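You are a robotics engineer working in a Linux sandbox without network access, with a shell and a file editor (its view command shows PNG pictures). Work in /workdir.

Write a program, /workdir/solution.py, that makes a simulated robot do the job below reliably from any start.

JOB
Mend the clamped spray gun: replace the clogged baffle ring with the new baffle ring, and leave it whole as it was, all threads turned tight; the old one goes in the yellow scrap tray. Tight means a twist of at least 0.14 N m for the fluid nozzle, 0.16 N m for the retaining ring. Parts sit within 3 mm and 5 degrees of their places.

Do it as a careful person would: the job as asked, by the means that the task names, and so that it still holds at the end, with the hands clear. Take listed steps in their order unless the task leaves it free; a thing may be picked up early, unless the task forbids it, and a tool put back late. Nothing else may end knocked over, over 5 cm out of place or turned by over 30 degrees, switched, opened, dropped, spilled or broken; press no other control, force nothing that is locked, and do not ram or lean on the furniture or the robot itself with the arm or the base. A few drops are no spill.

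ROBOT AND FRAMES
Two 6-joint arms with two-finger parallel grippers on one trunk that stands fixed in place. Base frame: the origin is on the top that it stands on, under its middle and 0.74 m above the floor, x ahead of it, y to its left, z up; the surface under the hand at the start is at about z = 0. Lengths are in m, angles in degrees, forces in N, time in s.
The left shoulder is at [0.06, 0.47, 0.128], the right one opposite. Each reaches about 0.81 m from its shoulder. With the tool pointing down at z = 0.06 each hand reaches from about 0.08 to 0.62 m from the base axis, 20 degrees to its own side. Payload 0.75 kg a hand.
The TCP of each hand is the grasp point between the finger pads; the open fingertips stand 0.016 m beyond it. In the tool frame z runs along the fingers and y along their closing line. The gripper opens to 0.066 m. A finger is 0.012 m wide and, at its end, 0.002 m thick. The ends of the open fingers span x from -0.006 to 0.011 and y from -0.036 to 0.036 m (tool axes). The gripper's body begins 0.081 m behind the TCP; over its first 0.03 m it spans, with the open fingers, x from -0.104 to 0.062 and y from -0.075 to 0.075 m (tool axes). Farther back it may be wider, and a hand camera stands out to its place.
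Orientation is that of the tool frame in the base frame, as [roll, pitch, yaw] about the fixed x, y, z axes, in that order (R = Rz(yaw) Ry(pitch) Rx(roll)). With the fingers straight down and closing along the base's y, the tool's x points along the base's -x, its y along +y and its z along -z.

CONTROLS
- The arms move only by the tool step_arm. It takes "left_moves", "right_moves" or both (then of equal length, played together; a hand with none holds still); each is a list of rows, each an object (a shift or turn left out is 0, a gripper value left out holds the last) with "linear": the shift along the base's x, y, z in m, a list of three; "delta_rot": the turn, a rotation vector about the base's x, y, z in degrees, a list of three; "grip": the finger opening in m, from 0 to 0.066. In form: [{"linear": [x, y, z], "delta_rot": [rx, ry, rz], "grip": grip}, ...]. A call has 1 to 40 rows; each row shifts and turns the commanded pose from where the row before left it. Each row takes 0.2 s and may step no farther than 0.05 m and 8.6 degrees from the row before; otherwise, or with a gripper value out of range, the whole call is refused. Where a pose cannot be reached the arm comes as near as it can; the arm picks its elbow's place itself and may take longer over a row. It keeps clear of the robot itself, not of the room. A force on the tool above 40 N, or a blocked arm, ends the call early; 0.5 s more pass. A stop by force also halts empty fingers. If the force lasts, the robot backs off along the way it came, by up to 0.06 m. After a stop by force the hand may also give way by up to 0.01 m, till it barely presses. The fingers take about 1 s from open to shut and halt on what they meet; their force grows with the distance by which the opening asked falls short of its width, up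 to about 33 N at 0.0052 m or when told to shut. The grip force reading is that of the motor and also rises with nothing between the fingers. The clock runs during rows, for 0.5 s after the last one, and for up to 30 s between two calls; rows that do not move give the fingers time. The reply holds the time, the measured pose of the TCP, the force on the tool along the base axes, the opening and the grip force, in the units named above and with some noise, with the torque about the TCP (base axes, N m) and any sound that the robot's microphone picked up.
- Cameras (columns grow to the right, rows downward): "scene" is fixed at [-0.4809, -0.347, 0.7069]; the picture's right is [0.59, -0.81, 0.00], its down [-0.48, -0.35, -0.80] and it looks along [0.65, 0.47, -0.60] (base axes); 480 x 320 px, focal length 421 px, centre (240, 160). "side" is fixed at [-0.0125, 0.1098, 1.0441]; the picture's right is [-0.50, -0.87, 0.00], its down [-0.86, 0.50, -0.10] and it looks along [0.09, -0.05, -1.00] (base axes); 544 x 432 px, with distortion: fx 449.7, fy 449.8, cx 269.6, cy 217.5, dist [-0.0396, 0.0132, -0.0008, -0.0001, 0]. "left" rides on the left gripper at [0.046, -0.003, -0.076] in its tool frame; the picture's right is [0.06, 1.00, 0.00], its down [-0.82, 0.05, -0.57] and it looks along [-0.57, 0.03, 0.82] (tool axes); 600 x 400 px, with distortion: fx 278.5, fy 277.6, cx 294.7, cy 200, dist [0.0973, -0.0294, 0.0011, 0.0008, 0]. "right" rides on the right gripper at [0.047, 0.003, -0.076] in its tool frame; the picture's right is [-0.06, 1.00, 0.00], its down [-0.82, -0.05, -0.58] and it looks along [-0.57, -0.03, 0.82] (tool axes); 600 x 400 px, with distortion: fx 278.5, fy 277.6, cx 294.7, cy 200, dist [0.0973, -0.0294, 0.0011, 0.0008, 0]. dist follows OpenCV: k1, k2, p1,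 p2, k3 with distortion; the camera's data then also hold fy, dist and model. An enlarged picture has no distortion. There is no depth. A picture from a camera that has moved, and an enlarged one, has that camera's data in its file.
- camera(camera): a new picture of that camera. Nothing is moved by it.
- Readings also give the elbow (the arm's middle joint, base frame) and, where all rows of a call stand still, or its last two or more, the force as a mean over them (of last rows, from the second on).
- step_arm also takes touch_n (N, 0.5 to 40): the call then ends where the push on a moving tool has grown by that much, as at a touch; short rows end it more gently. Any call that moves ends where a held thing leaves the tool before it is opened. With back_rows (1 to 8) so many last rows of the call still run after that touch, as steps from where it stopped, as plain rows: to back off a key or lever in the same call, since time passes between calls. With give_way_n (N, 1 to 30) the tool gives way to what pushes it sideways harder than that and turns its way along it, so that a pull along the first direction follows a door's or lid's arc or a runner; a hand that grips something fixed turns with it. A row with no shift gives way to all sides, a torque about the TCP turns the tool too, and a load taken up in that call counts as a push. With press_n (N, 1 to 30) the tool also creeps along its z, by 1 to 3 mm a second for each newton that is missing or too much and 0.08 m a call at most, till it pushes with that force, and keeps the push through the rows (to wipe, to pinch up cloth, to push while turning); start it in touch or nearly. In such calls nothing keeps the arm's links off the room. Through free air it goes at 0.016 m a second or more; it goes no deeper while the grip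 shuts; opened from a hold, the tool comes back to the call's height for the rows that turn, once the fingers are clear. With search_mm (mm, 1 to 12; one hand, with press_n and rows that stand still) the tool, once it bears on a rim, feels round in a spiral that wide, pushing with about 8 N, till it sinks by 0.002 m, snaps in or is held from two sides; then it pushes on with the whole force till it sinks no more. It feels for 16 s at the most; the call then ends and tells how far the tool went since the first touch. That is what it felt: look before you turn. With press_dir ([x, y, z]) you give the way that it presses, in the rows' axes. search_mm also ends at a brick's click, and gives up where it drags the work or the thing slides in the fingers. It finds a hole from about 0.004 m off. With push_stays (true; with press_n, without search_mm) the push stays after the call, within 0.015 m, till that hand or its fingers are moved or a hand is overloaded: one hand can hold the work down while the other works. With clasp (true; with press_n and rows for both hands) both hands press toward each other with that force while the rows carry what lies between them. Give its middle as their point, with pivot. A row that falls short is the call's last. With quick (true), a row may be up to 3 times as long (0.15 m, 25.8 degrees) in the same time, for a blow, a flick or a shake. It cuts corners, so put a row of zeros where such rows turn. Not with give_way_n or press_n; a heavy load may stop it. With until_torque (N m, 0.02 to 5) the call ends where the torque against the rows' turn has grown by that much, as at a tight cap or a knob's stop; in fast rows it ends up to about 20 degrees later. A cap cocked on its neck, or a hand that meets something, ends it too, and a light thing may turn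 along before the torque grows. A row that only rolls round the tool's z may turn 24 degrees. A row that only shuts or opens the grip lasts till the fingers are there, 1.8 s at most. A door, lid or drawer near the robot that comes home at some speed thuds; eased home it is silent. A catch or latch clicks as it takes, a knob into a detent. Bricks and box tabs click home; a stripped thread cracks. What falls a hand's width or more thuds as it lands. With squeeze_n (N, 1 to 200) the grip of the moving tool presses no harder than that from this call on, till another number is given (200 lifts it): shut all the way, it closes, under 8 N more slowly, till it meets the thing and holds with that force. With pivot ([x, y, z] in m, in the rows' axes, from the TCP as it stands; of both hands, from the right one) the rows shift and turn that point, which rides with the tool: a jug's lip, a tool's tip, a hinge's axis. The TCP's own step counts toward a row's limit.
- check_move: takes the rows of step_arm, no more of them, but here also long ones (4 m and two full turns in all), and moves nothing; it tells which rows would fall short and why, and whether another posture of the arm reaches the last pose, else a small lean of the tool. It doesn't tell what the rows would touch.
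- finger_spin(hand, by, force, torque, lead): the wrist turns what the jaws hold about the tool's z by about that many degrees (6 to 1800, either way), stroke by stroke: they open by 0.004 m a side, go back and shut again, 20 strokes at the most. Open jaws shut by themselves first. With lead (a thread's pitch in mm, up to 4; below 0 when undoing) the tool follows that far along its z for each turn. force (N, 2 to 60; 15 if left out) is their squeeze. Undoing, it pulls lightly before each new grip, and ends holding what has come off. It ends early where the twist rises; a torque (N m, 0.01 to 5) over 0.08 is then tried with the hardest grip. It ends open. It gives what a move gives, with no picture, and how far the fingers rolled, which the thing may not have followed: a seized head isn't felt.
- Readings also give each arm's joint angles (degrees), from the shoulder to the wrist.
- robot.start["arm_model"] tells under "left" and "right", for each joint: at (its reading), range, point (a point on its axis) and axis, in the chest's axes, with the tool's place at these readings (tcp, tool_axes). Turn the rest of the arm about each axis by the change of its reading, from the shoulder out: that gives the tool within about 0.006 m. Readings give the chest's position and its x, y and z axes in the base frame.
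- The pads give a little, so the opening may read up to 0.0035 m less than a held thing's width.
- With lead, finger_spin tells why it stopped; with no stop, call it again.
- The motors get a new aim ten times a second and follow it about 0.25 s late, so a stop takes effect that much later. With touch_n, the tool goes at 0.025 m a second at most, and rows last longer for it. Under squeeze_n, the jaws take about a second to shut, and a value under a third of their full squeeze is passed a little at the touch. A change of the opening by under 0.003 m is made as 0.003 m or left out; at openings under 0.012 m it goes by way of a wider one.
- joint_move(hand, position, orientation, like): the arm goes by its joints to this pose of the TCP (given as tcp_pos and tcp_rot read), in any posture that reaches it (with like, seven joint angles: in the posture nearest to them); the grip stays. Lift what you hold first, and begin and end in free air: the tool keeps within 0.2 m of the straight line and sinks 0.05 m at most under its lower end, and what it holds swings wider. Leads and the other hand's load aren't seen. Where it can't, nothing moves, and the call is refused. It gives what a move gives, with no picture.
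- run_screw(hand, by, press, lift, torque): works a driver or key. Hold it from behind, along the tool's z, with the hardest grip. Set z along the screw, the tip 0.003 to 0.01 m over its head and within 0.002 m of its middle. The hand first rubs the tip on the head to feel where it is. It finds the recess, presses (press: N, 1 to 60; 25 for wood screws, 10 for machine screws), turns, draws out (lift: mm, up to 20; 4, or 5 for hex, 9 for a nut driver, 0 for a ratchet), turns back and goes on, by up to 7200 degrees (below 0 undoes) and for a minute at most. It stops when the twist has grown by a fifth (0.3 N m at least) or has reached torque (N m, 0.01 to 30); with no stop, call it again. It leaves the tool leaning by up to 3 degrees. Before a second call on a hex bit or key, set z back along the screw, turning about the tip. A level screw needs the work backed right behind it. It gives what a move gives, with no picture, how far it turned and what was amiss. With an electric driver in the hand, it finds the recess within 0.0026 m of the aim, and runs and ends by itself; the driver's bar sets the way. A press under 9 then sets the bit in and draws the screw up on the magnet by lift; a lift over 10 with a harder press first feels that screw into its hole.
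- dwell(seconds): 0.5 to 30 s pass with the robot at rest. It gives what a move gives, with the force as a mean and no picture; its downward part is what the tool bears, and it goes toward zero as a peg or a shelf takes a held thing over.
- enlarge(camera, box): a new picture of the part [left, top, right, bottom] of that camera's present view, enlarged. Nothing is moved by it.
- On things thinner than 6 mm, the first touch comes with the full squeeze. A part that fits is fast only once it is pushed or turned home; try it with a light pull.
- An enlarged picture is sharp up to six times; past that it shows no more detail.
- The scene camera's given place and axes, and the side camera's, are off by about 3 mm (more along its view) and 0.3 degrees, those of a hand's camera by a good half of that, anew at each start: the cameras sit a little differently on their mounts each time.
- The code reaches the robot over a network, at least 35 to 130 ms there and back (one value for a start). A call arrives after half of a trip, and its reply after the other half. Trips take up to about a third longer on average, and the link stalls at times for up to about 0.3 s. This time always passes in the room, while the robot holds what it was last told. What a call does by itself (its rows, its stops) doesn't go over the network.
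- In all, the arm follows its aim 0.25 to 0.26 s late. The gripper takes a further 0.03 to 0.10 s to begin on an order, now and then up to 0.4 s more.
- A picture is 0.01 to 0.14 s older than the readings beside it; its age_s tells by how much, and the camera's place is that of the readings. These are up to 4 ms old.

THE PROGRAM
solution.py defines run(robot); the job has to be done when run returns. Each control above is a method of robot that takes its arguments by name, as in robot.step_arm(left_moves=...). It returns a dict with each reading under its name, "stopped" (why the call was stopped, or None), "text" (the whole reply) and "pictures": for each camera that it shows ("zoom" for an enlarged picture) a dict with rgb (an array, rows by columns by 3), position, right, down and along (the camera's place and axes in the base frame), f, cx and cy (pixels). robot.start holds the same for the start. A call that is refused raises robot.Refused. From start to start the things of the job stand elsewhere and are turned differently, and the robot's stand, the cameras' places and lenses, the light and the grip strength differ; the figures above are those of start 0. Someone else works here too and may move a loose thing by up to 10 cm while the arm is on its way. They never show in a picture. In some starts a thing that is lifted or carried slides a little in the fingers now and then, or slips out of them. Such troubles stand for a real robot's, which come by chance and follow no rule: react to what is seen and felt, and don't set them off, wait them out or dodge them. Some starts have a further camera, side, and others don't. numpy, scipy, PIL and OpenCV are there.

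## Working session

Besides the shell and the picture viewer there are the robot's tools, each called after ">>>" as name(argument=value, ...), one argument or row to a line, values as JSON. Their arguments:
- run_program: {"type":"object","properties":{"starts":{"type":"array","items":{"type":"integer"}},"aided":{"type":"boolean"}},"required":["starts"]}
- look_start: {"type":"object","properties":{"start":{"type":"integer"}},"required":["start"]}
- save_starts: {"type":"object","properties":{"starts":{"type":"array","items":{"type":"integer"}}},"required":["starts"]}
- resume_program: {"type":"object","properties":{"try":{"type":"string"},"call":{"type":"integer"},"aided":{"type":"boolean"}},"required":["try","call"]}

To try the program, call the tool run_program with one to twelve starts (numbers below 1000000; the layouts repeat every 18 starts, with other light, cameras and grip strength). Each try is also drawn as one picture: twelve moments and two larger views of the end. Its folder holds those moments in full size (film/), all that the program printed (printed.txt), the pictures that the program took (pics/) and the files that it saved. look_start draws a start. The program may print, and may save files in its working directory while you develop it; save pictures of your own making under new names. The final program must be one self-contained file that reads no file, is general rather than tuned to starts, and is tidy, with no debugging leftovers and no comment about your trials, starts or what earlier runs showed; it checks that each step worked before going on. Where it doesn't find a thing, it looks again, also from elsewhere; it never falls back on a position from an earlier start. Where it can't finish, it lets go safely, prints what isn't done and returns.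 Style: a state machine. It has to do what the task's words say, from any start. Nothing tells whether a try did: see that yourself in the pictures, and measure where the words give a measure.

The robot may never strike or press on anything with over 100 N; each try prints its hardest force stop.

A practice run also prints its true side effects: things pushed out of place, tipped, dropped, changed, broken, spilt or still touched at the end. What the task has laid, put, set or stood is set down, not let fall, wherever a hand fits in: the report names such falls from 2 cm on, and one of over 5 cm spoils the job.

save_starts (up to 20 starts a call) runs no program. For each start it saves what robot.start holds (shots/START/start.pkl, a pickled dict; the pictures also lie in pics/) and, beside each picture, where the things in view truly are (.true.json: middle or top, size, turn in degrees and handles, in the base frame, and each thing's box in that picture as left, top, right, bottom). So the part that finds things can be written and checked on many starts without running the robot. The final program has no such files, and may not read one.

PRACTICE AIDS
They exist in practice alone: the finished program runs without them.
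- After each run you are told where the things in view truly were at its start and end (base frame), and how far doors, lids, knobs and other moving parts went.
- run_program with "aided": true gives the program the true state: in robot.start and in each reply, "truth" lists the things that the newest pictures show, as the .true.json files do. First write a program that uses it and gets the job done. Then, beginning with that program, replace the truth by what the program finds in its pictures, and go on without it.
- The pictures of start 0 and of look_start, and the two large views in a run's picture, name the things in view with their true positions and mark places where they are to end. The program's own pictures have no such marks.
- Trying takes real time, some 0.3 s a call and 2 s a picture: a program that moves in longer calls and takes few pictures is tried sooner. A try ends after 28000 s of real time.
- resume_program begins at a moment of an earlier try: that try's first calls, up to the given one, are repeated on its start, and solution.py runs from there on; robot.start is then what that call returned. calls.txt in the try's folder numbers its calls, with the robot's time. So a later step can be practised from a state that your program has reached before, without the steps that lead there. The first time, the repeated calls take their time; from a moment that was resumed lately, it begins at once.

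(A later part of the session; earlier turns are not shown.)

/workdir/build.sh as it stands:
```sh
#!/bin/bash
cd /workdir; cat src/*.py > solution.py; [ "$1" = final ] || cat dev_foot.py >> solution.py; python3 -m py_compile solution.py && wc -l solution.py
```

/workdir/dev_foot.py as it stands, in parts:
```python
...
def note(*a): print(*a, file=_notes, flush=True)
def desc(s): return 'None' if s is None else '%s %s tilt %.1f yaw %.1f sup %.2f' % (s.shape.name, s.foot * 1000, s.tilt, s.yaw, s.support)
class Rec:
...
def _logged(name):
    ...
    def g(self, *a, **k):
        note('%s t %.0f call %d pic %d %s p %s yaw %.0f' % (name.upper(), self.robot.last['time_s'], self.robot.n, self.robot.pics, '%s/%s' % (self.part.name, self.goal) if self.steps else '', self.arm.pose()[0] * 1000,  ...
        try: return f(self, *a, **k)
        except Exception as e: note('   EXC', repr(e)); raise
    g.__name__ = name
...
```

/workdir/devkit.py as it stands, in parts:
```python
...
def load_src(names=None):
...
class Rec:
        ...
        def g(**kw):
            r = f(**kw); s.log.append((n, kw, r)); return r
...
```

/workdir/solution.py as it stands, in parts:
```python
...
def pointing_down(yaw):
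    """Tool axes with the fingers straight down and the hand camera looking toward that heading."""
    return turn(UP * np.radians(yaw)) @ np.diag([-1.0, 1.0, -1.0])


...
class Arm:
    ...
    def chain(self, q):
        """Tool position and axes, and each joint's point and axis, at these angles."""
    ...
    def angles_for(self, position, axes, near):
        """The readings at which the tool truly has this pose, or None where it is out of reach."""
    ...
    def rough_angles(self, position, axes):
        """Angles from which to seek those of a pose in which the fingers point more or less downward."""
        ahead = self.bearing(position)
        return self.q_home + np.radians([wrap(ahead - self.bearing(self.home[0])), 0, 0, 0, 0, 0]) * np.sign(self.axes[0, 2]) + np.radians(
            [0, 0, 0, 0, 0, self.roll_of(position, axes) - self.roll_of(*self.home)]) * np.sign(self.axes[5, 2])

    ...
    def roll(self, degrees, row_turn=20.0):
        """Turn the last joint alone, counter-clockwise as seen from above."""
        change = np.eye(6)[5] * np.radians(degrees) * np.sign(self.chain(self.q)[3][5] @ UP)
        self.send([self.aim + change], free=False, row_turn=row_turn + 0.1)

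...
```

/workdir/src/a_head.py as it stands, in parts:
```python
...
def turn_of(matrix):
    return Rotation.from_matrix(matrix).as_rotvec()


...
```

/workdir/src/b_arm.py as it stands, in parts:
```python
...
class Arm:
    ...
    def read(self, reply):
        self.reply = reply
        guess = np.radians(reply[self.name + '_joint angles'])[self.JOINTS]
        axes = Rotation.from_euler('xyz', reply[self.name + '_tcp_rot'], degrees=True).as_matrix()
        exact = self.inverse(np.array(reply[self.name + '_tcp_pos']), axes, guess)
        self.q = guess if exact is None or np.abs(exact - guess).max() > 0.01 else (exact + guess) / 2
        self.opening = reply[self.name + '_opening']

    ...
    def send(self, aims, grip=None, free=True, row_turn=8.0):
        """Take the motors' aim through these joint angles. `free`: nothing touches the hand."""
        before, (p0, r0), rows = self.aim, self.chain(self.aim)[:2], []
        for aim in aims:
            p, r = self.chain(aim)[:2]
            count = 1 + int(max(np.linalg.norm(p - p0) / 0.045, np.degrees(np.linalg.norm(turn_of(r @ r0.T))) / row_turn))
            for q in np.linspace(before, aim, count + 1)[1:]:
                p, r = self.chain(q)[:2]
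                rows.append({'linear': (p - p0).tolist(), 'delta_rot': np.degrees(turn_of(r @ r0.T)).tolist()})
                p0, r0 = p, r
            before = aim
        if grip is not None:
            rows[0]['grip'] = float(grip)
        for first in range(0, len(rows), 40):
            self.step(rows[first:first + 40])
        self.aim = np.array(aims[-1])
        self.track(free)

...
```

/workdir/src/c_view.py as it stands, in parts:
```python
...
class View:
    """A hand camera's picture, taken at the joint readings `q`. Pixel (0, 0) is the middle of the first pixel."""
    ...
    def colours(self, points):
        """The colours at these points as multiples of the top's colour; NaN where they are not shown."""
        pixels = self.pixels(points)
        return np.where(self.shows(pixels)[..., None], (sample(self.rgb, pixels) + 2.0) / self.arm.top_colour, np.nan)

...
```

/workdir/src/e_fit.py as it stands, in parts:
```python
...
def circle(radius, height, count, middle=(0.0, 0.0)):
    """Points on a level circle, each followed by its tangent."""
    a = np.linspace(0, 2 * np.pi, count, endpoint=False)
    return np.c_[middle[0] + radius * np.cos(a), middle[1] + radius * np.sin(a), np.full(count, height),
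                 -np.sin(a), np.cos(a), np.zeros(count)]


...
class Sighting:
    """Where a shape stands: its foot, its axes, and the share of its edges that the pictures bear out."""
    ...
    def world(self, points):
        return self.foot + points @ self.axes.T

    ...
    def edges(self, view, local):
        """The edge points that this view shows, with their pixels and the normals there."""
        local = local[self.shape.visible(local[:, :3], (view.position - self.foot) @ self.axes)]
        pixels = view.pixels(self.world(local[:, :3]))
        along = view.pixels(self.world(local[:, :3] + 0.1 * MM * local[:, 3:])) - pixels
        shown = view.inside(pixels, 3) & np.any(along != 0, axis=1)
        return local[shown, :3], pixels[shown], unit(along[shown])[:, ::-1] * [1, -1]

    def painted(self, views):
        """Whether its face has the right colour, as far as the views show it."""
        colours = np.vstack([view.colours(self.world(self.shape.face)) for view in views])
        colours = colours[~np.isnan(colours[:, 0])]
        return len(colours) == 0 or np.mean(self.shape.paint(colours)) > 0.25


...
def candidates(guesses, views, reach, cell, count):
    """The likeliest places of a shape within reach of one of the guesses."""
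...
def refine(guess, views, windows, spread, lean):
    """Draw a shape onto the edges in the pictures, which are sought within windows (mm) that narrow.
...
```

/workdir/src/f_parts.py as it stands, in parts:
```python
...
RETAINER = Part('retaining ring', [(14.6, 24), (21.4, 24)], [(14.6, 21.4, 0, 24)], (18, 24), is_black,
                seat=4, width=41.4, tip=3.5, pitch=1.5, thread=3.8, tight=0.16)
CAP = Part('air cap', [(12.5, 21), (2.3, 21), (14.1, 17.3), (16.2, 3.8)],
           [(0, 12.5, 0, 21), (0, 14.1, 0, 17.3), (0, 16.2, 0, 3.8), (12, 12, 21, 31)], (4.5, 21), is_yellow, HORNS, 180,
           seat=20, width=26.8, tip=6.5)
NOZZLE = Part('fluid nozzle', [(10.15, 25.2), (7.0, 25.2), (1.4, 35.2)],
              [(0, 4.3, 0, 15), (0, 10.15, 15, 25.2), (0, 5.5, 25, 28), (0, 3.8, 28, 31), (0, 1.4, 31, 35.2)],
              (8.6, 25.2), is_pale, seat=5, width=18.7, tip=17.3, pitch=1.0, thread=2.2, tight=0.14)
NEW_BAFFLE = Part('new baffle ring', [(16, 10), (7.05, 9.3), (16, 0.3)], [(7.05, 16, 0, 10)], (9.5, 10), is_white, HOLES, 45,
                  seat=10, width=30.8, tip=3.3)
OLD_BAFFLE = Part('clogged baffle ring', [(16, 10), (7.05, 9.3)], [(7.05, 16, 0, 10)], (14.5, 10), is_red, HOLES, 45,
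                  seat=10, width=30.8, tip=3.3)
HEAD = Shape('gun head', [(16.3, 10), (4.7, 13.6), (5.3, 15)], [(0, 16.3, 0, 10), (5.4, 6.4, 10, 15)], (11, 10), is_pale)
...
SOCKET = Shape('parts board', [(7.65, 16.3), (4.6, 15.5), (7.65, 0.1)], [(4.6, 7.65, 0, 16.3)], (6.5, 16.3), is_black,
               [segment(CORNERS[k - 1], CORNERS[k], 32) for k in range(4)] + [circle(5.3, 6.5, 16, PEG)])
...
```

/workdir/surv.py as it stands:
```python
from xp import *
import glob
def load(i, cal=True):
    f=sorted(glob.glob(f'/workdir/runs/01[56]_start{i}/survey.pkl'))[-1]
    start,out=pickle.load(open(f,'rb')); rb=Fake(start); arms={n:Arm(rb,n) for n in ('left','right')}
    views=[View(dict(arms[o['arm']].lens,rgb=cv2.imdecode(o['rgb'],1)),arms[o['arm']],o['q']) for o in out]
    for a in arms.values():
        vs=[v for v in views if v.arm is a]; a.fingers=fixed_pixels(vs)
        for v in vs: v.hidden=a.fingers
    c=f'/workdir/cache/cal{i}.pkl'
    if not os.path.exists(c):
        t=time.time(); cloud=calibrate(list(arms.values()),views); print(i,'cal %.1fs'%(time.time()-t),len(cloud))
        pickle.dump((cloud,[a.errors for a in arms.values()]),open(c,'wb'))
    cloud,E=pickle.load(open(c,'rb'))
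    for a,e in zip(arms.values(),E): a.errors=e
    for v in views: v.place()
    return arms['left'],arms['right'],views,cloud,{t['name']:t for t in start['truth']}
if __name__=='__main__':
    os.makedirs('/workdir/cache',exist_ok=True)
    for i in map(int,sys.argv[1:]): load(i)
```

>>> run_program(
  starts=[0,1,3,5,7,8,9,11,12,13,14,15],
  aided=true,
)

```text
start 0: the program ran to its end; ended at 257 s after 184 calls; force stops 0; side effects: gn ring is still touched; picture: runs/017_start0/film.png
truly, at the start (base frame, m): new baffle ring middle [0.111, 0.226, 0.017], turned -48.0 degrees; air cap middle [0.179, 0.04, 0.155], turned -90.0 degrees; retaining ring middle [0.179, 0.04, 0.136], turned -90.0 degrees; scrap top [0.135, -0.203, 0.004], turned -83.0 degrees; spray gun leaflet middle [0.397, 0.097, 0.133], turned -104.0 degrees; clamped spray gun middle [0.179, 0.01, 0.068], turned -90.0 degrees; gun parts board middle [0.143, 0.277, 0.014], turned -84.0 degrees; yellow scrap tray middle [0.135, -0.203, 0.015], turned -83.0 degrees
truly, at the end (base frame, m): new baffle ring middle [0.111, 0.226, 0.017], turned -48.0 degrees; air cap middle [0.179, 0.04, 0.156], turned -90.0 degrees; fluid nozzle middle [0.179, 0.04, 0.142], turned -90.0 degrees; retaining ring middle [0.179, 0.04, 0.137], turned 83.0 degrees; scrap top [0.135, -0.203, 0.004], turned -83.0 degrees; clamped spray gun middle [0.179, 0.01, 0.068], turned -90.0 degrees; spray gun leaflet middle [0.397, 0.097, 0.133], turned -104.0 degrees; gun parts board middle [0.143, 0.277, 0.014], turned -84.0 degrees; yellow scrap tray middle [0.135, -0.203, 0.015], turned -83.0 degrees
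Setback: row 1 steps farther than a row can; nothing moved
Setback: row 1 steps farther than a row can; nothing moved
Setback: row 1 steps farther than a row can; nothing moved
Setback: row 1 steps farther than a row can; nothing moved
Setback: row 1 steps farther than a row can; nothing moved
Setback: row 1 steps farther than a row can; nothing moved
Setback: row 1 steps farther than a row can; nothing moved
Setback: row 1 steps farther than a row can; nothing moved
Setback: row 1 steps farther than a row can; nothing moved
Not done: retaining ring not laid aside; air cap not laid aside; fluid nozzle not stood in the socket; clogged baffle ring not put in the scrap tray; new baffle ring not fitted; fluid nozzle not fitted; air cap not fitted; retaining ring not fitted

start 1: the program ran to its end; ended at 235 s after 172 calls; force stops 0; side effects: gn ring is still touched; picture: runs/017_start1/film.png
truly, at the start (base frame, m): new baffle ring middle [0.067, 0.294, 0.017], turned -15.0 degrees; air cap middle [0.129, 0.04, 0.155], turned -90.0 degrees; retaining ring middle [0.129, 0.04, 0.136], turned -90.0 degrees; scrap top [0.093, -0.238, 0.004], turned -96.0 degrees; spray gun leaflet middle [0.345, 0.099, 0.133], turned -88.0 degrees; gun parts board middle [0.013, 0.269, 0.014], turned -96.0 degrees; lacquer bottle middle [0.129, -0.71, 0.02], turned -180.0 degrees; clamped spray gun middle [0.129, 0.01, 0.068], turned -90.0 degrees; yellow scrap tray middle [0.093, -0.238, 0.015], turned -96.0 degrees
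truly, at the end (base frame, m): new baffle ring middle [0.067, 0.294, 0.017], turned -15.0 degrees; air cap middle [0.129, 0.04, 0.156], turned -90.0 degrees; fluid nozzle middle [0.129, 0.04, 0.142], turned -90.0 degrees; retaining ring middle [0.129, 0.04, 0.137], turned 83.0 degrees; scrap top [0.093, -0.238, 0.004], turned -96.0 degrees; clamped spray gun middle [0.129, 0.01, 0.068], turned -90.0 degrees; spray gun leaflet middle [0.345, 0.099, 0.133], turned -88.0 degrees; gun parts board middle [0.013, 0.269, 0.014], turned -96.0 degrees; yellow scrap tray middle [0.093, -0.238, 0.015], turned -96.0 degrees
Setback: row 1 steps farther than a row can; nothing moved
Setback: row 1 steps farther than a row can; nothing moved
Setback: row 1 steps farther than a row can; nothing moved
Setback: row 1 steps farther than a row can; nothing moved
Setback: row 1 steps farther than a row can; nothing moved
Setback: row 1 steps farther than a row can; nothing moved
Setback: row 1 steps farther than a row can; nothing moved
Setback: row 1 steps farther than a row can; nothing moved
Setback: row 1 steps farther than a row can; nothing moved
Not done: retaining ring not laid aside; air cap not laid aside; fluid nozzle not stood in the socket; clogged baffle ring not put in the scrap tray; new baffle ring not fitted; fluid nozzle not fitted; air cap not fitted; retaining ring not fitted

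start 3: the program ran to its end; ended at 251 s after 183 calls; force stops 0; side effects: gn ring is still touched; picture: runs/017_start3/film.png
truly, at the start (base frame, m): new baffle ring middle [0.15, 0.189, 0.017], turned 150.0 degrees; air cap middle [0.129, 0.04, 0.155], turned -90.0 degrees; retaining ring middle [0.129, 0.04, 0.136], turned -90.0 degrees; scrap top [0.158, -0.226, 0.004], turned -82.0 degrees; spray gun leaflet middle [0.333, 0.081, 0.133], turned -94.0 degrees; clamped spray gun middle [0.129, 0.01, 0.068], turned -90.0 degrees; yellow scrap tray middle [0.158, -0.226, 0.015], turned -82.0 degrees; gun parts board middle [0.083, 0.248, 0.014], turned -76.0 degrees
truly, at the end (base frame, m): new baffle ring middle [0.15, 0.189, 0.017], turned 150.0 degrees; air cap middle [0.129, 0.04, 0.156], turned -90.0 degrees; fluid nozzle middle [0.129, 0.04, 0.142], turned -90.0 degrees; retaining ring middle [0.129, 0.04, 0.137], turned 86.0 degrees; scrap top [0.158, -0.226, 0.004], turned -82.0 degrees; clamped spray gun middle [0.129, 0.01, 0.068], turned -90.0 degrees; spray gun leaflet middle [0.333, 0.081, 0.133], turned -94.0 degrees; gun parts board middle [0.083, 0.248, 0.014], turned -76.0 degrees; yellow scrap tray middle [0.158, -0.226, 0.015], turned -82.0 degrees
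Setback: row 1 steps farther than a row can; nothing moved
Setback: row 1 steps farther than a row can; nothing moved
Setback: row 1 steps farther than a row can; nothing moved
Setback: row 1 steps farther than a row can; nothing moved
Setback: row 1 steps farther than a row can; nothing moved
Setback: row 1 steps farther than a row can; nothing moved
Setback: row 1 steps farther than a row can; nothing moved
Setback: row 1 steps farther than a row can; nothing moved
Setback: row 1 steps farther than a row can; nothing moved
Not done: retaining ring not laid aside; air cap not laid aside; fluid nozzle not stood in the socket; clogged baffle ring not put in the scrap tray; new baffle ring not fitted; fluid nozzle not fitted; air cap not fitted; retaining ring not fitted

start 5: the simulator could not run this start; take another

start 7: the program ran to its end; ended at 258 s after 185 calls; force stops 0; side effects: gn ring is still touched; picture: runs/017_start7/film.png
truly, at the start (base frame, m): new baffle ring middle [0.065, 0.324, 0.017], turned 67.0 degrees; air cap middle [0.179, 0.04, 0.155], turned -90.0 degrees; retaining ring middle [0.179, 0.04, 0.136], turned -90.0 degrees; scrap top [0.115, -0.244, 0.004], turned -75.0 degrees; spray gun leaflet middle [0.364, -0.014, 0.133], turned -87.0 degrees; gun parts board middle [0.102, 0.257, 0.014], turned -92.0 degrees; clamped spray gun middle [0.179, 0.01, 0.068], turned -90.0 degrees; lacquer bottle middle [0.179, -0.71, 0.02], turned -180.0 degrees; yellow scrap tray middle [0.115, -0.244, 0.015], turned -75.0 degrees; red touch-up bottle middle [0.079, -0.7, 0.02], turned -180.0 degrees
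truly, at the end (base frame, m): new baffle ring middle [0.065, 0.324, 0.017], turned 67.0 degrees; air cap middle [0.179, 0.04, 0.156], turned -90.0 degrees; fluid nozzle middle [0.179, 0.04, 0.142], turned -90.0 degrees; retaining ring middle [0.179, 0.04, 0.137], turned 76.0 degrees; scrap top [0.115, -0.244, 0.004], turned -75.0 degrees; clamped spray gun middle [0.179, 0.01, 0.068], turned -90.0 degrees; spray gun leaflet middle [0.364, -0.014, 0.133], turned -87.0 degrees; gun parts board middle [0.102, 0.257, 0.014], turned -92.0 degrees; yellow scrap tray middle [0.115, -0.244, 0.015], turned -75.0 degrees
Setback: row 1 steps farther than a row can; nothing moved
Setback: row 1 steps farther than a row can; nothing moved
Setback: row 1 steps farther than a row can; nothing moved
Setback: row 1 steps farther than a row can; nothing moved
Setback: row 1 steps farther than a row can; nothing moved
Setback: row 1 steps farther than a row can; nothing moved
Setback: row 1 steps farther than a row can; nothing moved
Setback: row 1 steps farther than a row can; nothing moved
Setback: row 1 steps farther than a row can; nothing moved
Not done: retaining ring not laid aside; air cap not laid aside; fluid nozzle not stood in the socket; clogged baffle ring not put in the scrap tray; new baffle ring not fitted; fluid nozzle not fitted; air cap not fitted; retaining ring not fitted

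start 8: the program ran to its end; ended at 241 s after 171 calls; force stops 0; side effects: gn ring is still touched; picture: runs/017_start8/film.png
truly, at the start (base frame, m): new baffle ring middle [0.005, 0.24, 0.005], turned 123.0 degrees; air cap middle [0.129, 0.04, 0.155], turned -90.0 degrees; retaining ring middle [0.129, 0.04, 0.136], turned -90.0 degrees; scrap top [0.021, -0.223, 0.004], turned -79.0 degrees; spray gun leaflet middle [0.334, -0.008, 0.133], turned -98.0 degrees; gun parts board middle [0.107, 0.247, 0.014], turned -89.0 degrees; clamped spray gun middle [0.129, 0.01, 0.068], turned -90.0 degrees
truly, at the end (base frame, m): new baffle ring middle [0.005, 0.24, 0.005], turned 123.0 degrees; air cap middle [0.129, 0.04, 0.156], turned -90.0 degrees; fluid nozzle middle [0.129, 0.04, 0.142], turned -90.0 degrees; retaining ring middle [0.129, 0.04, 0.137], turned 83.0 degrees; scrap top [0.021, -0.223, 0.004], turned -79.0 degrees; clamped spray gun middle [0.129, 0.01, 0.068], turned -90.0 degrees; spray gun leaflet middle [0.334, -0.008, 0.133], turned -98.0 degrees; gun parts board middle [0.107, 0.247, 0.014], turned -89.0 degrees; yellow scrap tray middle [0.021, -0.223, 0.015], turned -79.0 degrees
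Setback: row 1 steps farther than a row can; nothing moved
Setback: row 1 steps farther than a row can; nothing moved
Setback: row 1 steps farther than a row can; nothing moved
Setback: row 1 steps farther than a row can; nothing moved
Setback: row 1 steps farther than a row can; nothing moved
Setback: row 1 steps farther than a row can; nothing moved
Setback: row 1 steps farther than a row can; nothing moved
Setback: row 1 steps farther than a row can; nothing moved
Setback: row 1 steps farther than a row can; nothing moved
Not done: retaining ring not laid aside; air cap not laid aside; fluid nozzle not stood in the socket; clogged baffle ring not put in the scrap tray; new baffle ring not fitted; fluid nozzle not fitted; air cap not fitted; retaining ring not fitted

start 9: the program ran to its end; ended at 258 s after 193 calls; force stops 0; side effects: gn ring is still touched; picture: runs/017_start9/film.png
truly, at the start (base frame, m): new baffle ring middle [0.054, 0.267, 0.017], turned 144.0 degrees; air cap middle [0.129, -0.01, 0.155], turned -90.0 degrees; retaining ring middle [0.129, -0.01, 0.136], turned -90.0 degrees; scrap top [0.018, -0.258, 0.004], turned -122.0 degrees; spray gun leaflet middle [0.334, -0.066, 0.133], turned -88.0 degrees; clamped spray gun middle [0.129, -0.04, 0.068], turned -90.0 degrees; gun parts board middle [0.126, 0.241, 0.014], turned -88.0 degrees; yellow scrap tray middle [0.018, -0.258, 0.015], turned -122.0 degrees
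truly, at the end (base frame, m): new baffle ring middle [0.054, 0.267, 0.017], turned 144.0 degrees; air cap middle [0.129, -0.01, 0.156], turned -90.0 degrees; fluid nozzle middle [0.129, -0.01, 0.142], turned -90.0 degrees; retaining ring middle [0.129, -0.01, 0.137], turned 82.0 degrees; scrap top [0.018, -0.258, 0.004], turned -122.0 degrees; clamped spray gun middle [0.129, -0.04, 0.068], turned -90.0 degrees; spray gun leaflet middle [0.334, -0.066, 0.133], turned -88.0 degrees; gun parts board middle [0.126, 0.241, 0.014], turned -88.0 degrees; yellow scrap tray middle [0.018, -0.258, 0.015], turned -122.0 degrees
Setback: row 1 steps farther than a row can; nothing moved
Setback: row 1 steps farther than a row can; nothing moved
Setback: row 1 steps farther than a row can; nothing moved
Setback: row 1 steps farther than a row can; nothing moved
Setback: row 1 steps farther than a row can; nothing moved
Setback: row 1 steps farther than a row can; nothing moved
Setback: row 1 steps farther than a row can; nothing moved
Setback: row 1 steps farther than a row can; nothing moved
Setback: row 1 steps farther than a row can; nothing moved
Not done: retaining ring not laid aside; air cap not laid aside; fluid nozzle not stood in the socket; clogged baffle ring not put in the scrap tray; new baffle ring not fitted; fluid nozzle not fitted; air cap not fitted; retaining ring not fitted

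start 11: the program ran to its end; ended at 262 s after 188 calls; force stops 0; side effects: gn ring is still touched; picture: runs/017_start11/film.png
truly, at the start (base frame, m): new baffle ring middle [0.064, 0.293, 0.012], turned -7.0 degrees; air cap middle [0.129, -0.01, 0.155], turned -90.0 degrees; retaining ring middle [0.129, -0.01, 0.136], turned -90.0 degrees; scrap top [0.058, -0.261, 0.004], turned -65.0 degrees; spray gun leaflet middle [0.338, 0.007, 0.133], turned -81.0 degrees; clamped spray gun middle [0.129, -0.04, 0.068], turned -90.0 degrees; gun parts board middle [0.081, 0.202, 0.014], turned -56.0 degrees; yellow scrap tray middle [0.058, -0.261, 0.015], turned -65.0 degrees
truly, at the end (base frame, m): new baffle ring middle [0.064, 0.293, 0.012], turned -7.0 degrees; air cap middle [0.129, -0.01, 0.156], turned -90.0 degrees; fluid nozzle middle [0.129, -0.01, 0.142], turned -90.0 degrees; retaining ring middle [0.129, -0.01, 0.137], turned 84.0 degrees; scrap top [0.058, -0.261, 0.004], turned -65.0 degrees; clamped spray gun middle [0.129, -0.04, 0.068], turned -90.0 degrees; spray gun leaflet middle [0.338, 0.007, 0.133], turned -81.0 degrees; gun parts board middle [0.081, 0.202, 0.014], turned -56.0 degrees; yellow scrap tray middle [0.058, -0.261, 0.015], turned -65.0 degrees
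Setback: row 1 steps farther than a row can; nothing moved
Setback: row 1 steps farther than a row can; nothing moved
Setback: row 1 steps farther than a row can; nothing moved
Setback: row 1 steps farther than a row can; nothing moved
Setback: row 1 steps farther than a row can; nothing moved
Setback: row 1 steps farther than a row can; nothing moved
Setback: row 1 steps farther than a row can; nothing moved
Setback: row 1 steps farther than a row can; nothing moved
Setback: row 1 steps farther than a row can; nothing moved
Not done: retaining ring not laid aside; air cap not laid aside; fluid nozzle not stood in the socket; clogged baffle ring not put in the scrap tray; new baffle ring not fitted; fluid nozzle not fitted; air cap not fitted; retaining ring not fitted

start 12: the program ran to its end; ended at 241 s after 171 calls; force stops 0; side effects: gn ring is still touched; picture: runs/017_start12/film.png
truly, at the start (base frame, m): new baffle ring middle [0.084, 0.194, 0.017], turned -80.0 degrees; air cap middle [0.179, 0.04, 0.155], turned -90.0 degrees; retaining ring middle [0.179, 0.04, 0.136], turned -90.0 degrees; scrap top [0.106, -0.204, 0.004], turned -82.0 degrees; spray gun leaflet middle [0.396, 0.062, 0.133], turned -98.0 degrees; clamped spray gun middle [0.179, 0.01, 0.068], turned -90.0 degrees; yellow scrap tray middle [0.106, -0.204, 0.015], turned -82.0 degrees; gun parts board middle [0.104, 0.245, 0.014], turned -119.0 degrees
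truly, at the end (base frame, m): new baffle ring middle [0.084, 0.194, 0.017], turned -80.0 degrees; air cap middle [0.179, 0.04, 0.156], turned -90.0 degrees; fluid nozzle middle [0.179, 0.04, 0.142], turned -90.0 degrees; retaining ring middle [0.179, 0.04, 0.137], turned 77.0 degrees; scrap top [0.106, -0.204, 0.004], turned -82.0 degrees; clamped spray gun middle [0.179, 0.01, 0.068], turned -90.0 degrees; spray gun leaflet middle [0.396, 0.062, 0.133], turned -98.0 degrees; gun parts board middle [0.104, 0.245, 0.014], turned -119.0 degrees; yellow scrap tray middle [0.106, -0.204, 0.015], turned -82.0 degrees
Setback: row 1 steps farther than a row can; nothing moved
Setback: row 1 steps farther than a row can; nothing moved
Setback: row 1 steps farther than a row can; nothing moved
Setback: row 1 steps farther than a row can; nothing moved
Setback: row 1 steps farther than a row can; nothing moved
Setback: row 1 steps farther than a row can; nothing moved
Setback: row 1 steps farther than a row can; nothing moved
Setback: row 1 steps farther than a row can; nothing moved
Setback: row 1 steps farther than a row can; nothing moved
Not done: retaining ring not laid aside; air cap not laid aside; fluid nozzle not stood in the socket; clogged baffle ring not put in the scrap tray; new baffle ring not fitted; fluid nozzle not fitted; air cap not fitted; retaining ring not fitted

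start 13: the simulator could not run this start; take another

start 14: the program ran to its end; ended at 267 s after 181 calls; force stops 0; side effects: gn ring is still touched; picture: runs/017_start14/film.png
truly, at the start (base frame, m): new baffle ring middle [0.159, 0.184, 0.017], turned 112.0 degrees; air cap middle [0.179, 0.04, 0.155], turned -90.0 degrees; retaining ring middle [0.179, 0.04, 0.136], turned -90.0 degrees; scrap top [0.14, -0.238, 0.004], turned -58.0 degrees; spray gun leaflet middle [0.353, 0.052, 0.133], turned -91.0 degrees; clamped spray gun middle [0.179, 0.01, 0.068], turned -90.0 degrees; gun parts board middle [0.129, 0.24, 0.014], turned -74.0 degrees; lacquer bottle middle [0.179, -0.71, 0.02], turned -180.0 degrees; yellow scrap tray middle [0.14, -0.238, 0.015], turned -58.0 degrees; red touch-up bottle middle [0.079, -0.7, 0.02], turned -180.0 degrees
truly, at the end (base frame, m): new baffle ring middle [0.159, 0.184, 0.017], turned 112.0 degrees; air cap middle [0.179, 0.04, 0.156], turned -90.0 degrees; fluid nozzle middle [0.179, 0.04, 0.142], turned -90.0 degrees; retaining ring middle [0.179, 0.04, 0.137], turned 78.0 degrees; scrap top [0.14, -0.238, 0.004], turned -58.0 degrees; clamped spray gun middle [0.179, 0.01, 0.068], turned -90.0 degrees; spray gun leaflet middle [0.353, 0.052, 0.133], turned -91.0 degrees; gun parts board middle [0.129, 0.24, 0.014], turned -74.0 degrees; yellow scrap tray middle [0.14, -0.238, 0.015], turned -58.0 degrees
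Setback: row 1 steps farther than a row can; nothing moved
Setback: row 1 steps farther than a row can; nothing moved
Setback: row 1 steps farther than a row can; nothing moved
Setback: row 1 steps farther than a row can; nothing moved
Setback: row 1 steps farther than a row can; nothing moved
Setback: row 1 steps farther than a row can; nothing moved
Setback: row 1 steps farther than a row can; nothing moved
Setback: row 1 steps farther than a row can; nothing moved
Setback: row 1 steps farther than a row can; nothing moved
Not done: retaining ring not laid aside; air cap not laid aside; fluid nozzle not stood in the socket; clogged baffle ring not put in the scrap tray; new baffle ring not fitted; fluid nozzle not fitted; air cap not fitted; retaining ring not fitted

start 15: the program ran to its end; ended at 246 s after 180 calls; force stops 0; side effects: gn ring is still touched; picture: runs/017_start15/film.png
truly, at the start (base frame, m): new baffle ring middle [0.08, 0.283, 0.014], turned -31.0 degrees; air cap middle [0.179, 0.04, 0.155], turned -90.0 degrees; retaining ring middle [0.179, 0.04, 0.136], turned -90.0 degrees; scrap top [0.118, -0.202, 0.004], turned -94.0 degrees; spray gun leaflet middle [0.394, 0.061, 0.133], turned -96.0 degrees; gun parts board middle [0.163, 0.24, 0.014], turned -102.0 degrees; clamped spray gun middle [0.179, 0.01, 0.068], turned -90.0 degrees; lacquer bottle middle [0.179, -0.71, 0.02], turned -180.0 degrees; red touch-up bottle middle [0.079, -0.7, 0.02], turned -180.0 degrees
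truly, at the end (base frame, m): new baffle ring middle [0.08, 0.283, 0.014], turned -31.0 degrees; air cap middle [0.179, 0.04, 0.156], turned -90.0 degrees; fluid nozzle middle [0.179, 0.04, 0.142], turned -90.0 degrees; retaining ring middle [0.179, 0.04, 0.137], turned 78.0 degrees; scrap top [0.118, -0.202, 0.004], turned -94.0 degrees; clamped spray gun middle [0.179, 0.01, 0.068], turned -90.0 degrees; spray gun leaflet middle [0.394, 0.061, 0.133], turned -96.0 degrees; gun parts board middle [0.163, 0.24, 0.014], turned -102.0 degrees; yellow scrap tray middle [0.118, -0.202, 0.015], turned -94.0 degrees
Setback: row 1 steps farther than a row can; nothing moved
Setback: row 1 steps farther than a row can; nothing moved
Setback: row 1 steps farther than a row can; nothing moved
Setback: row 1 steps farther than a row can; nothing moved
Setback: row 1 steps farther than a row can; nothing moved
Setback: row 1 steps farther than a row can; nothing moved
Setback: row 1 steps farther than a row can; nothing moved
Setback: row 1 steps farther than a row can; nothing moved
Setback: row 1 steps farther than a row can; nothing moved
Not done: retaining ring not laid aside; air cap not laid aside; fluid nozzle not stood in the socket; clogged baffle ring not put in the scrap tray; new baffle ring not fitted; fluid nozzle not fitted; air cap not fitted; retaining ring not fitted
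```

```bash
cd /workdir; grep -n "step_arm" runs/014_start16/calls.txt | sed -n '52,53p;61,62p' | cut -c1-400; echo; grep -n -i "refus" runs/017_start0/calls.txt | head -2 | cut -c1-400; head -30 runs/017_start0/notes.txt | cut -c1-200
```

```text
76:76 90.5 s step_arm
77:77 91.3 s step_arm
88:88 101.3 s step_arm
89:89 102.3 s step_arm

SURVEY t 0 call 0 pic 0 retaining ring/laid aside p [291.4 201.4 323.2] yaw 0
   fit  retaining ring [171.5  39.1 123.7] tilt 0.4 yaw -0.0 sup 0.50 views 16 pic 25 TRUE [179.  40.] z 124 tilt 0 yaw -90.0
   fit  parts board [177.5 246.   11.9] tilt 0.0 yaw 6.9 sup 0.65 views 16 pic 25 
   fit  new baffle ring [102.5 224.8  12.4] tilt 1.0 yaw 42.1 sup 0.88 views 6 pic 25 TRUE [111. 226.] z 12 tilt 0 yaw -48.0
   fit new baffle ring None views 5 pic 25 TRUE [111. 226.] z 12 tilt 0 yaw -48.0
   fit new baffle ring None views 1 pic 25 TRUE [111. 226.] z 12 tilt 0 yaw -48.0
   fit new baffle ring None views 5 pic 25 TRUE [111. 226.] z 12 tilt 0 yaw -48.0
STUDY t 65 call 55 pic 25 retaining ring/laid aside p [192.8 276.4 267.7] yaw 0
   fit  retaining ring [171.3  39.2 123.4] tilt 0.4 yaw 0.0 sup 0.54 views 1 pic 26 TRUE [179.  40.] z 124 tilt 0 yaw -90.0
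   fit  air cap [171.4  39.3 139.6] tilt 0.8 yaw 91.0 sup 0.62 views 1 pic 26 TRUE [179.  40.] z 140 tilt 0 yaw -90.0
   fit  retaining ring [170.8  39.4 124.1] tilt 0.5 yaw -0.0 sup 0.59 views 1 pic 27 TRUE [179.  40.] z 124 tilt 0 yaw -90.0
   fit  air cap [170.9  38.9 139.6] tilt 0.3 yaw 90.1 sup 0.66 views 1 pic 27 TRUE [179.  40.] z 140 tilt 0 yaw -90.0
   fit  retaining ring [170.6  40.  123.2] tilt 1.0 yaw -0.1 sup 0.58 views 1 pic 28 TRUE [179.  40.] z 124 tilt 0 yaw -90.0
   fit  air cap [170.6  40.  139.5] tilt 1.4 yaw 90.9 sup 0.61 views 1 pic 28 TRUE [179.  40.] z 140 tilt 0 yaw -90.0
BEGIN_STEP t 80 call 61 pic 28 retaining ring/laid aside p [171.6  40.3 195. ] yaw 144
LOCATE t 80 call 61 pic 28 retaining ring/laid aside p [171.6  40.3 195. ] yaw 144
   fit  retaining ring [170.8  39.6 123.6] tilt 0.5 yaw 90.9 sup 0.60 views 1 pic 29 TRUE [179.  40.] z 124 tilt 0 yaw -90.0
UNSCREW t 83 call 63 pic 29 retaining ring/laid aside p [170.9  38.9 177.9] yaw 127
   mv miss [-0.4  0.4  1.4] F [0.6, -1.2, 2.9] open 57.9
   settle 9 [-0.   0.5 -0.2] [0.2 0.1 0.1] 
   EXC Refused('row 1 steps farther than a row can; nothing moved')
RECOVER t 101 call 77 pic 29 retaining ring/laid aside p [170.9  39.2 143.3] yaw 145
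   mv miss [ 0.3  1.1 -0.5] F [-0.1, 0.2, -3.9] open 58.2
LOCATE t 107 call 80 pic 29 retaining ring/laid aside p [170.3  40.2 177.6] yaw 145
   fit  retaining ring [170.9  39.6 123.3] tilt 0.7 yaw 90.9 sup 0.61 views 1 pic 30 TRUE [179.  40.] z 124 tilt 0 yaw -71.0
UNSCREW t 110 call 82 pic 30 retaining ring/laid aside p [170.7  40.3 179.8] yaw 127
   mv miss [-0.2  0.6  2.4] F [1.4, -1.6, 2.7] open 58.2
   settle 2 [-0.1 -0.   0.6] [0.  0.1 0.2] 
   EXC Refused('row 1 steps farther than a row can; nothing moved')
RECOVER t 120 call 89 pic 30 retaining ring/laid aside p [170.1  39.4 141.7] yaw 146
```

```bash
cd /workdir; cat > t15.py <<'E'
from surv import *
L,R,views,cloud,T=load(0)
class Rb:
    def step_arm(s,**k): print(k['left_moves'][0],len(k['left_moves'])); raise SystemExit
L.robot=Rb()
P=np.array([0.171,0.039,0.143]); A=pointing_down(127); q=L.angles_for(P,A,L.rough_angles(P,A)); print(np.degrees(q),np.degrees(L.limits[5]))
L.q=L.aim=q; np.set_printoptions(precision=6)
p,r,pts,ax=L.chain(q); print(ax[5]@r,(p-pts[5])@r)
L.roll(296)
E
python3 t15.py; grep -n "def roll" -A12 dev.py | head -30; grep -rn "def roll" runs/*/solution.py | head -3
```

```text
[  76.54   17.97   81.45   -2.21   77.63 -157.31] [-175.  175.]
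[-0.000703  0.000002 -1.      ] [-0.000041 -0.000013  0.095005]
{'linear': [-5.278079582504702e-05, -0.00011917634624304674, 2.3787855689405557e-06], 'delta_rot': [-3.611823654164869, 3.073623084524564, 73.84786774867291]} 4
runs/017_start0/solution.py:228:    def roll_of(self, position, axes):
runs/017_start0/solution.py:342:    def roll(self, degrees, row_turn=20.0):
runs/017_start1/solution.py:228:    def roll_of(self, position, axes):
```

```bash
cd /workdir; python3 - <<'E'
p='/workdir/src/b_arm.py'; s=open(p).read()
s=s.replace('''            count = 1 + int(max(np.linalg.norm(p - p0) / 0.045, np.degrees(np.linalg.norm(turn_of(r @ r0.T))) / row_turn))
''','''            angle = max(np.linalg.norm(turn_of(r @ r0.T)), abs(aim[5] - before[5]) * (row_turn > 8))
            count = 1 + int(max(np.linalg.norm(p - p0) / 0.045, np.degrees(angle) / row_turn))
''')
s=s.replace("abs(aim[5] - before[5]) * (row_turn > 8))","abs(aim[5] - before[5]))")
open(p,'w').write(s)
p='/workdir/dev_foot.py'; s=open(p).read()
s=s.replace("def desc(s)","""import builtins
def print(*a, **k):
    if 'file' in k: return builtins.print(*a, **k)
    note('   PRINT', *a)
    if str(a[0]).startswith(('Not done', 'Done', 'CRASH')): builtins.print(' '.join(map(str, a))[:60])
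def desc(s)""")
s=s.replace("except Exception as e: note('   EXC', repr(e)); raise","except self.robot.Refused as e: raise RuntimeError(e)")
open(p,'w').write(s)
E
./build.sh
```

```text
1468 solution.py
```

>>> run_program(
  starts=[0,11],
  aided=true,
)

```text
start 0: the program ran to its end; ended at 324 s after 209 calls; force stops 0; side effects: gn ring is still touched; picture: runs/018_start0/film.png
truly, at the start (base frame, m): new baffle ring middle [0.111, 0.226, 0.017], turned -48.0 degrees; air cap middle [0.179, 0.04, 0.155], turned -90.0 degrees; retaining ring middle [0.179, 0.04, 0.136], turned -90.0 degrees; scrap top [0.135, -0.203, 0.004], turned -83.0 degrees; spray gun leaflet middle [0.397, 0.097, 0.133], turned -104.0 degrees; clamped spray gun middle [0.179, 0.01, 0.068], turned -90.0 degrees; gun parts board middle [0.143, 0.277, 0.014], turned -84.0 degrees; yellow scrap tray middle [0.135, -0.203, 0.015], turned -83.0 degrees
truly, at the end (base frame, m): new baffle ring middle [0.111, 0.226, 0.017], turned -48.0 degrees; air cap middle [0.179, 0.04, 0.156], turned -87.0 degrees; retaining ring middle [0.101, 0.14, 0.012], turned -100.0 degrees; clogged baffle ring middle [0.179, 0.04, 0.135], turned -90.0 degrees; scrap top [0.135, -0.203, 0.004], turned -83.0 degrees; gun parts board middle [0.143, 0.277, 0.014], turned -84.0 degrees; clamped spray gun middle [0.179, 0.01, 0.068], turned -90.0 degrees; spray gun leaflet middle [0.397, 0.097, 0.133], turned -104.0 degrees; yellow scrap tray middle [0.135, -0.203, 0.015], turned -83.0 degrees
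Not done: retaining ring not laid aside; air cap not laid as

start 11: the program ran to its end; ended at 416 s after 281 calls; force stops 0; side effects: gn new is still touched; picture: runs/018_start11/film.png
truly, at the start (base frame, m): new baffle ring middle [0.064, 0.293, 0.012], turned -7.0 degrees; air cap middle [0.129, -0.01, 0.155], turned -90.0 degrees; retaining ring middle [0.129, -0.01, 0.136], turned -90.0 degrees; scrap top [0.058, -0.261, 0.004], turned -65.0 degrees; spray gun leaflet middle [0.338, 0.007, 0.133], turned -81.0 degrees; clamped spray gun middle [0.129, -0.04, 0.068], turned -90.0 degrees; gun parts board middle [0.081, 0.202, 0.014], turned -56.0 degrees; yellow scrap tray middle [0.058, -0.261, 0.015], turned -65.0 degrees
truly, at the end (base frame, m): new baffle ring middle [0.055, 0.292, 0.3], turned -8.0 degrees; air cap middle [0.09, 0.228, 0.028], turned -91.0 degrees; fluid nozzle middle [0.133, 0.196, 0.031], turned -168.0 degrees; retaining ring middle [0.09, 0.165, 0.024], turned -147.0 degrees; clogged baffle ring middle [0.058, -0.265, 0.009], turned -75.0 degrees; scrap top [0.058, -0.261, 0.004], turned -65.0 degrees; gun parts board middle [0.081, 0.203, 0.014], turned -56.0 degrees; yellow scrap tray middle [0.058, -0.261, 0.015], turned -65.0 degrees; spray gun leaflet middle [0.338, 0.007, 0.133], turned -81.0 degrees; clamped spray gun middle [0.129, -0.04, 0.068], turned -90.0 degrees
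Not done: new baffle ring not fitted; fluid nozzle not fitte
```

```bash
cd /workdir; sed -n '/^UNSCREW/,$p' runs/018_start0/notes.txt | cut -c1-170 | head -64; echo; grep -v "mv miss\|settle" runs/018_start11/notes.txt | tail -42 | cut -c1-170 | head -24
```

```text
UNSCREW t 99 call 63 pic 29 retaining ring/laid aside p [171.6  38.9 178.7] yaw 127
   mv miss [-0.1 -0.3  0.2] F [0.4, -1.6, 2.4] open 57.9
   settle 0 [ 0.1  0.3 -0.2] [0.2 0.1 0.1] 
   mv miss [-0.1  0.4 -5. ] F [1.5, 0.3, -20.8] open 40.8
   fit  retaining ring [170.8  39.2 124.9] tilt 0.4 yaw 90.9 sup 0.59 views 1 pic 30 TRUE [179.  40.] z 126 tilt 0 yaw -137.0
   mv miss [-0.3 -0.4 -0.5] F [0.6, -0.3, 0.2] open 58.8
   settle 0 [0.3 0.4 0.5] [ 0.2 -0.2  0.2] 
   mv miss [ 0.1  0.3 -5.1] F [0.2, 1.3, -19.7] open 40.8
   fit  retaining ring [170.7  39.9 125.9] tilt 0.5 yaw 90.9 sup 0.61 views 1 pic 31 TRUE [179.  40.] z 127 tilt 0 yaw -180.0
   mv miss [ 0.6  0.7 -0.3] F [2.3, -4.9, 1.2] open 58.8
   settle 7 [0.5 0.3 0.1] [ 0.1 -0.2  0.1] 
   mv miss [ 0.   0.4 -4.7] F [-0.1, 2.9, -23.7] open 41.1
   fit  retaining ring [171.   39.5 127.3] tilt 0.4 yaw 90.9 sup 0.65 views 1 pic 32 TRUE [179.  40.] z 128 tilt 0 yaw 134.0
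   mv miss [ 0.3 -0.3 -0.4] F [1.9, -8.6, 1.1] open 58.2
   settle 0 [-0.3  0.3  0.4] [ 0.  -0.   0.1] 
   mv miss [-0.2  0.7 -0.9] F [-0.5, -0.5, -5.1] open 40.2
LIFT t 165 call 106 pic 32 retaining ring/laid aside p [170.8  39.7 152.2] yaw 82
   mv miss [ 0.4 -0.2  0.5] F [-1.0, 1.4, -4.9] open 40.2
   fit  retaining ring [171.4  41.2 179.4] tilt 0.8 yaw 46.2 sup 0.76 views 1 pic 33 TRUE [179.  41.] z 180 tilt 1 yaw 93.0
CARRY t 168 call 108 pic 33 retaining ring/laid aside p [171.2  39.6 197.4] yaw 82
   fit retaining ring None views 1 pic 34 TRUE [100. 144.] z 30 tilt 7 yaw -100.0
LOWER t 178 call 110 pic 34 retaining ring/laid aside p [ 91.6 142.5  56.1] yaw -115
   settle 9 [ 0.5  0.5 -0.6] [ 0.3 -0.1 -0.1] 
   mv miss [-0.5  0.2  1.5] F [-0.3, -1.1, 13.4] open 40.2
   mv miss [-0.2 -0.1  3.4] F [-1.3, 10.6, 9.5] open 40.2
   mv miss [ 0.1 -1.6  4.6] F [-1.0, 9.2, 15.9] open 40.2
   PRINT Setback: the retaining ring does not go down: it stays 3.1 mm high
RECOVER t 192 call 123 pic 34 retaining ring/laid aside p [ 92.6 139.6  21.2] yaw -115
   mv miss [ 0.2  1.  -2.5] F [0.7, 0.3, -5.3] open 40.2
CARRY t 195 call 124 pic 34 retaining ring/laid aside p [ 92.8 140.6  53.7] yaw -115
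   fit retaining ring None views 1 pic 35 TRUE [101. 145.] z 31 tilt 1 yaw -100.0
LOWER t 199 call 126 pic 35 retaining ring/laid aside p [ 91.8 143.8  53.3] yaw -114
   settle 7 [-0.1 -0.4  0.7] [0.  0.1 0.1] 
   mv miss [-0.2 -2.1  1.3] F [-1.2, 2.5, 3.7] open 40.2
   mv miss [-0.5 -2.3  3.2] F [-0.2, -1.2, 16.4] open 40.2
   mv miss [-0.5 -2.1  4.6] F [-2.7, -0.6, 19.7] open 40.2
   PRINT Setback: the retaining ring does not go down: it stays 3.1 mm high
RECOVER t 211 call 137 pic 35 retaining ring/laid aside p [ 92.1 139.1  21.2] yaw -115
   mv miss [ 0.9  0.2 -1.2] F [0.6, 1.0, -5.0] open 40.2
CARRY t 214 call 138 pic 35 retaining ring/laid aside p [ 93.  139.3  55. ] yaw -114
   fit retaining ring None views 1 pic 36 TRUE [101. 141.] z 32 tilt 1 yaw -100.0
LOWER t 219 call 140 pic 36 retaining ring/laid aside p [ 91.9 139.6  54.1] yaw -114
   settle 0 [-0.5 -0.1  0.7] [0.1 0.1 0.3] 
   mv miss [-0.3 -0.6  1.5] F [1.4, -0.5, 8.4] open 40.2
   mv miss [-0.4 -0.8  3.4] F [-0.7, 0.5, 13.8] open 40.2
   mv miss [-0.4 -0.5  4.6] F [-2.1, 2.4, 23.6] open 40.2
   PRINT Setback: the retaining ring does not go down: it stays 3.1 mm high
RECOVER t 225 call 144 pic 36 retaining ring/laid aside p [ 92.2 140.7  21.2] yaw -114
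   mv miss [ 0.5 -0.2 -1.1] F [0.2, 0.0, -5.1] open 40.2
CARRY t 227 call 145 pic 36 retaining ring/laid aside p [ 92.7 140.5  55.2] yaw -114
   fit retaining ring None views 1 pic 37 TRUE [101. 143.] z 32 tilt 0 yaw -100.0
LOWER t 232 call 147 pic 37 retaining ring/laid aside p [ 92.7 142.3  54.4] yaw -114
   settle 2 [-0.4 -0.   0.5] [ 0.1 -0.1  0. ] 
   mv miss [ 0.4 -2.2  1.5] F [1.4, -0.8, 2.7] open 40.2
   mv miss [ 0.4 -2.   2.9] F [-0.4, -3.0, 12.6] open 40.2
   mv miss [ 0.1 -2.   4.6] F [0.5, 1.8, 14.7] open 40.2
   PRINT Setback: the retaining ring does not go down: it stays 3.1 mm high
RECOVER t 240 call 153 pic 37 retaining ring/laid aside p [ 92.7 139.2  21.2] yaw -115
   mv miss [-1.   0.5 -1.2] F [-0.3, 0.3, -4.8] open 40.2
CARRY t 242 call 154 pic 37 retaining ring/laid aside p [ 91.7 139.6  55. ] yaw -115
   fit retaining ring None views 1 pic 38 TRUE [101. 143.] z 32 tilt 1 yaw -100.0
LOWER t 247 call 156 pic 38 retaining ring/laid aside p [ 92. 142.  54.] yaw -115
   settle 8 [-0.2  0.1 -0.3] [-0.1 -0.1 -0.1] 
   mv miss [-0.1  0.6  1.3] F [-1.4, 0.2, 9.1] open 40.2

   fit  clogged baffle ring [  54.1 -263.7    4. ] tilt 0.8 yaw 150.1 sup 0.90 views 1 pic 54 TRUE [  58. -265.] z 4 tilt 0 yaw -75.0
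BEGIN_STEP t 373 call 257 pic 54 new baffle ring/fitted p [  52.8 -264.5   56.7] yaw 94
LOCATE t 378 call 258 pic 54 new baffle ring/fitted p [198.3 269.4 269.7] yaw -0
   fit  new baffle ring [ 59.6 289.8   7.9] tilt 31.1 yaw 33.9 sup 0.95 views 1 pic 55 TRUE [ 64. 293.] z -4 tilt 31 yaw -7.0
PICK t 384 call 260 pic 55 new baffle ring/fitted p [ 53.4 280.7  62.1] yaw -77
   fit  new baffle ring [ 59.3 289.8   8.3] tilt 31.1 yaw 33.8 sup 0.97 views 1 pic 56 TRUE [ 64. 293.] z -4 tilt 31 yaw -7.0
LIFT t 395 call 271 pic 56 new baffle ring/fitted p [ 55.2 288.7  28.6] yaw -78
   fit new baffle ring None views 1 pic 57 TRUE [ 63. 294.] z 21 tilt 30 yaw -7.0
CARRY t 397 call 273 pic 57 new baffle ring/fitted p [ 55.  290.3  52.3] yaw -78
   PRINT Setback: the left arm cannot reach [ 0.1 -0.   0.2]
RECOVER t 397 call 273 pic 57 new baffle ring/fitted p [ 55.  290.3  52.3] yaw -78
CARRY t 399 call 274 pic 57 new baffle ring/fitted p [ 54.8 291.8  85.4] yaw -78
   PRINT Setback: the left arm cannot reach [ 0.1 -0.   0.2]
RECOVER t 399 call 274 pic 57 new baffle ring/fitted p [ 54.8 291.8  85.4] yaw -78
CARRY t 402 call 275 pic 57 new baffle ring/fitted p [ 54.  292.4 118.9] yaw -78
   PRINT Setback: the left arm cannot reach [ 0.1 -0.   0.2]
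RECOVER t 402 call 275 pic 57 new baffle ring/fitted p [ 54.  292.4 118.9] yaw -78
CARRY t 404 call 276 pic 57 new baffle ring/fitted p [ 52.6 292.1 152.1] yaw -78
   PRINT Setback: the left arm cannot reach [ 0.1 -0.   0.2]
RECOVER t 404 call 276 pic 57 new baffle ring/fitted p [ 52.6 292.1 152.1] yaw -78
      ! 277 the left upper arm leant on something, up to 30 N
CARRY t 407 call 277 pic 57 new baffle ring/fitted p [ 51.5 291.4 182.8] yaw -78
   PRINT Setback: the left arm cannot reach [ 0.1 -0.   0.2]
RECOVER t 407 call 277 pic 57 new baffle ring/fitted p [ 51.5 291.4 182.8] yaw -78
```

```bash
cd /workdir; cat > kp.py <<'E'
from devkit import *
S = load_src(); globals().update({k: v for k, v in S.__dict__.items() if k[0] != '_'})
SH={s.name:s for s in (RETAINER,CAP,NOZZLE,NEW_BAFFLE,OLD_BAFFLE,HEAD,SOCKET)}
class FA:
    def __init__(s,k): s.k=k; s.top_colour=k['top']
    def camera_pose(s,q): return s.k['position'],s.k['axes']
def view_of(k):
    v=View(dict(rgb=cv2.imdecode(k['rgb'],1),f=k['focal'][0],fy=k['focal'][1],cx=k['centre'][0]+.5,cy=k['centre'][1]+.5,dist=k['dist']),FA(k),None); return v
def keeps(run): return pickle.load(open(f'/workdir/runs/{run}/keep.pkl','rb'))
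def desc(s): return 'None' if s is None else '%s %s tilt %.1f yaw %.1f sup %.2f' % (s.shape.name, s.foot * 1000, s.tilt, s.yaw, s.support)
def draw(v,*ss):
    im=v.rgb.copy()
    for s,col in zip(ss,((0,255,0),(255,0,255),(255,0,0))):
        if s is None: continue
        for L in (s.shape.outline,s.shape.marks):
            if len(L):
                for u in s.edges(v,L)[1]: cv2.circle(im,(int(round(u[0])),int(round(u[1]))),1,col,-1)
    return im
def sheet(ims,cols=3,w=450):
    ims=[cv2.resize(i,(w,w*2//3),interpolation=cv2.INTER_AREA) for i in ims]; ims+=[ims[0]*0]*(-len(ims)%cols)
    cv2.imwrite('/workdir/view/a.png',np.vstack([np.hstack(ims[k:k+cols]) for k in range(0,len(ims),cols)])[...,::-1])
if __name__=='__main__':
    ims=[]
    for a in sys.argv[1:]:
        run,pics=a.split(':')
        for k in keeps(run):
            if str(k['pic']) in pics.split(','):
                v=view_of(k); sh=SH[k['name']]; g=Sighting(sh,*k['guess']); ims.append(draw(v,k['fit'] and Sighting(sh,*k['fit']),g)); cv2.putText(ims[-1],'%s %d'%(run,k['pic']),(5,25),0,0.8,(255,255,0),2)
                print(run,k['pic'],v.rgb.shape,np.nanmedian(v.colours(g.world(sh.face)),0),g.painted([v]),[round(refine(c,[v],(1.2,.8,.5,.3,.2,.2),.005,6).support,2) for c in candidates([g],[v],.008,.0005,3)])
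    sheet(ims)
E
python3 kp.py 018_start0:33,34,35 018_start11:55,56,57
```

```text
018_start0 33 (396, 600, 3) [0.41 0.49 0.63] True [0.79, 0.26, 0.16]
018_start0 34 (396, 600, 3) [0.56 0.63 0.8 ] True [0.3, 0.26, 0.13]
018_start0 35 (396, 600, 3) [0.49 0.56 0.72] True [0.35, 0.14, 0.13]
018_start11 55 (396, 600, 3) [1.28 1.44 1.75] True [0.94, 0.15, 0.13]
018_start11 56 (396, 600, 3) [0.96 1.08 1.3 ] True [0.97, 0.11, 0.1]
018_start11 57 (396, 600, 3) [0.87 0.97 1.17] False [0.81, 0.11, 0.08]
```

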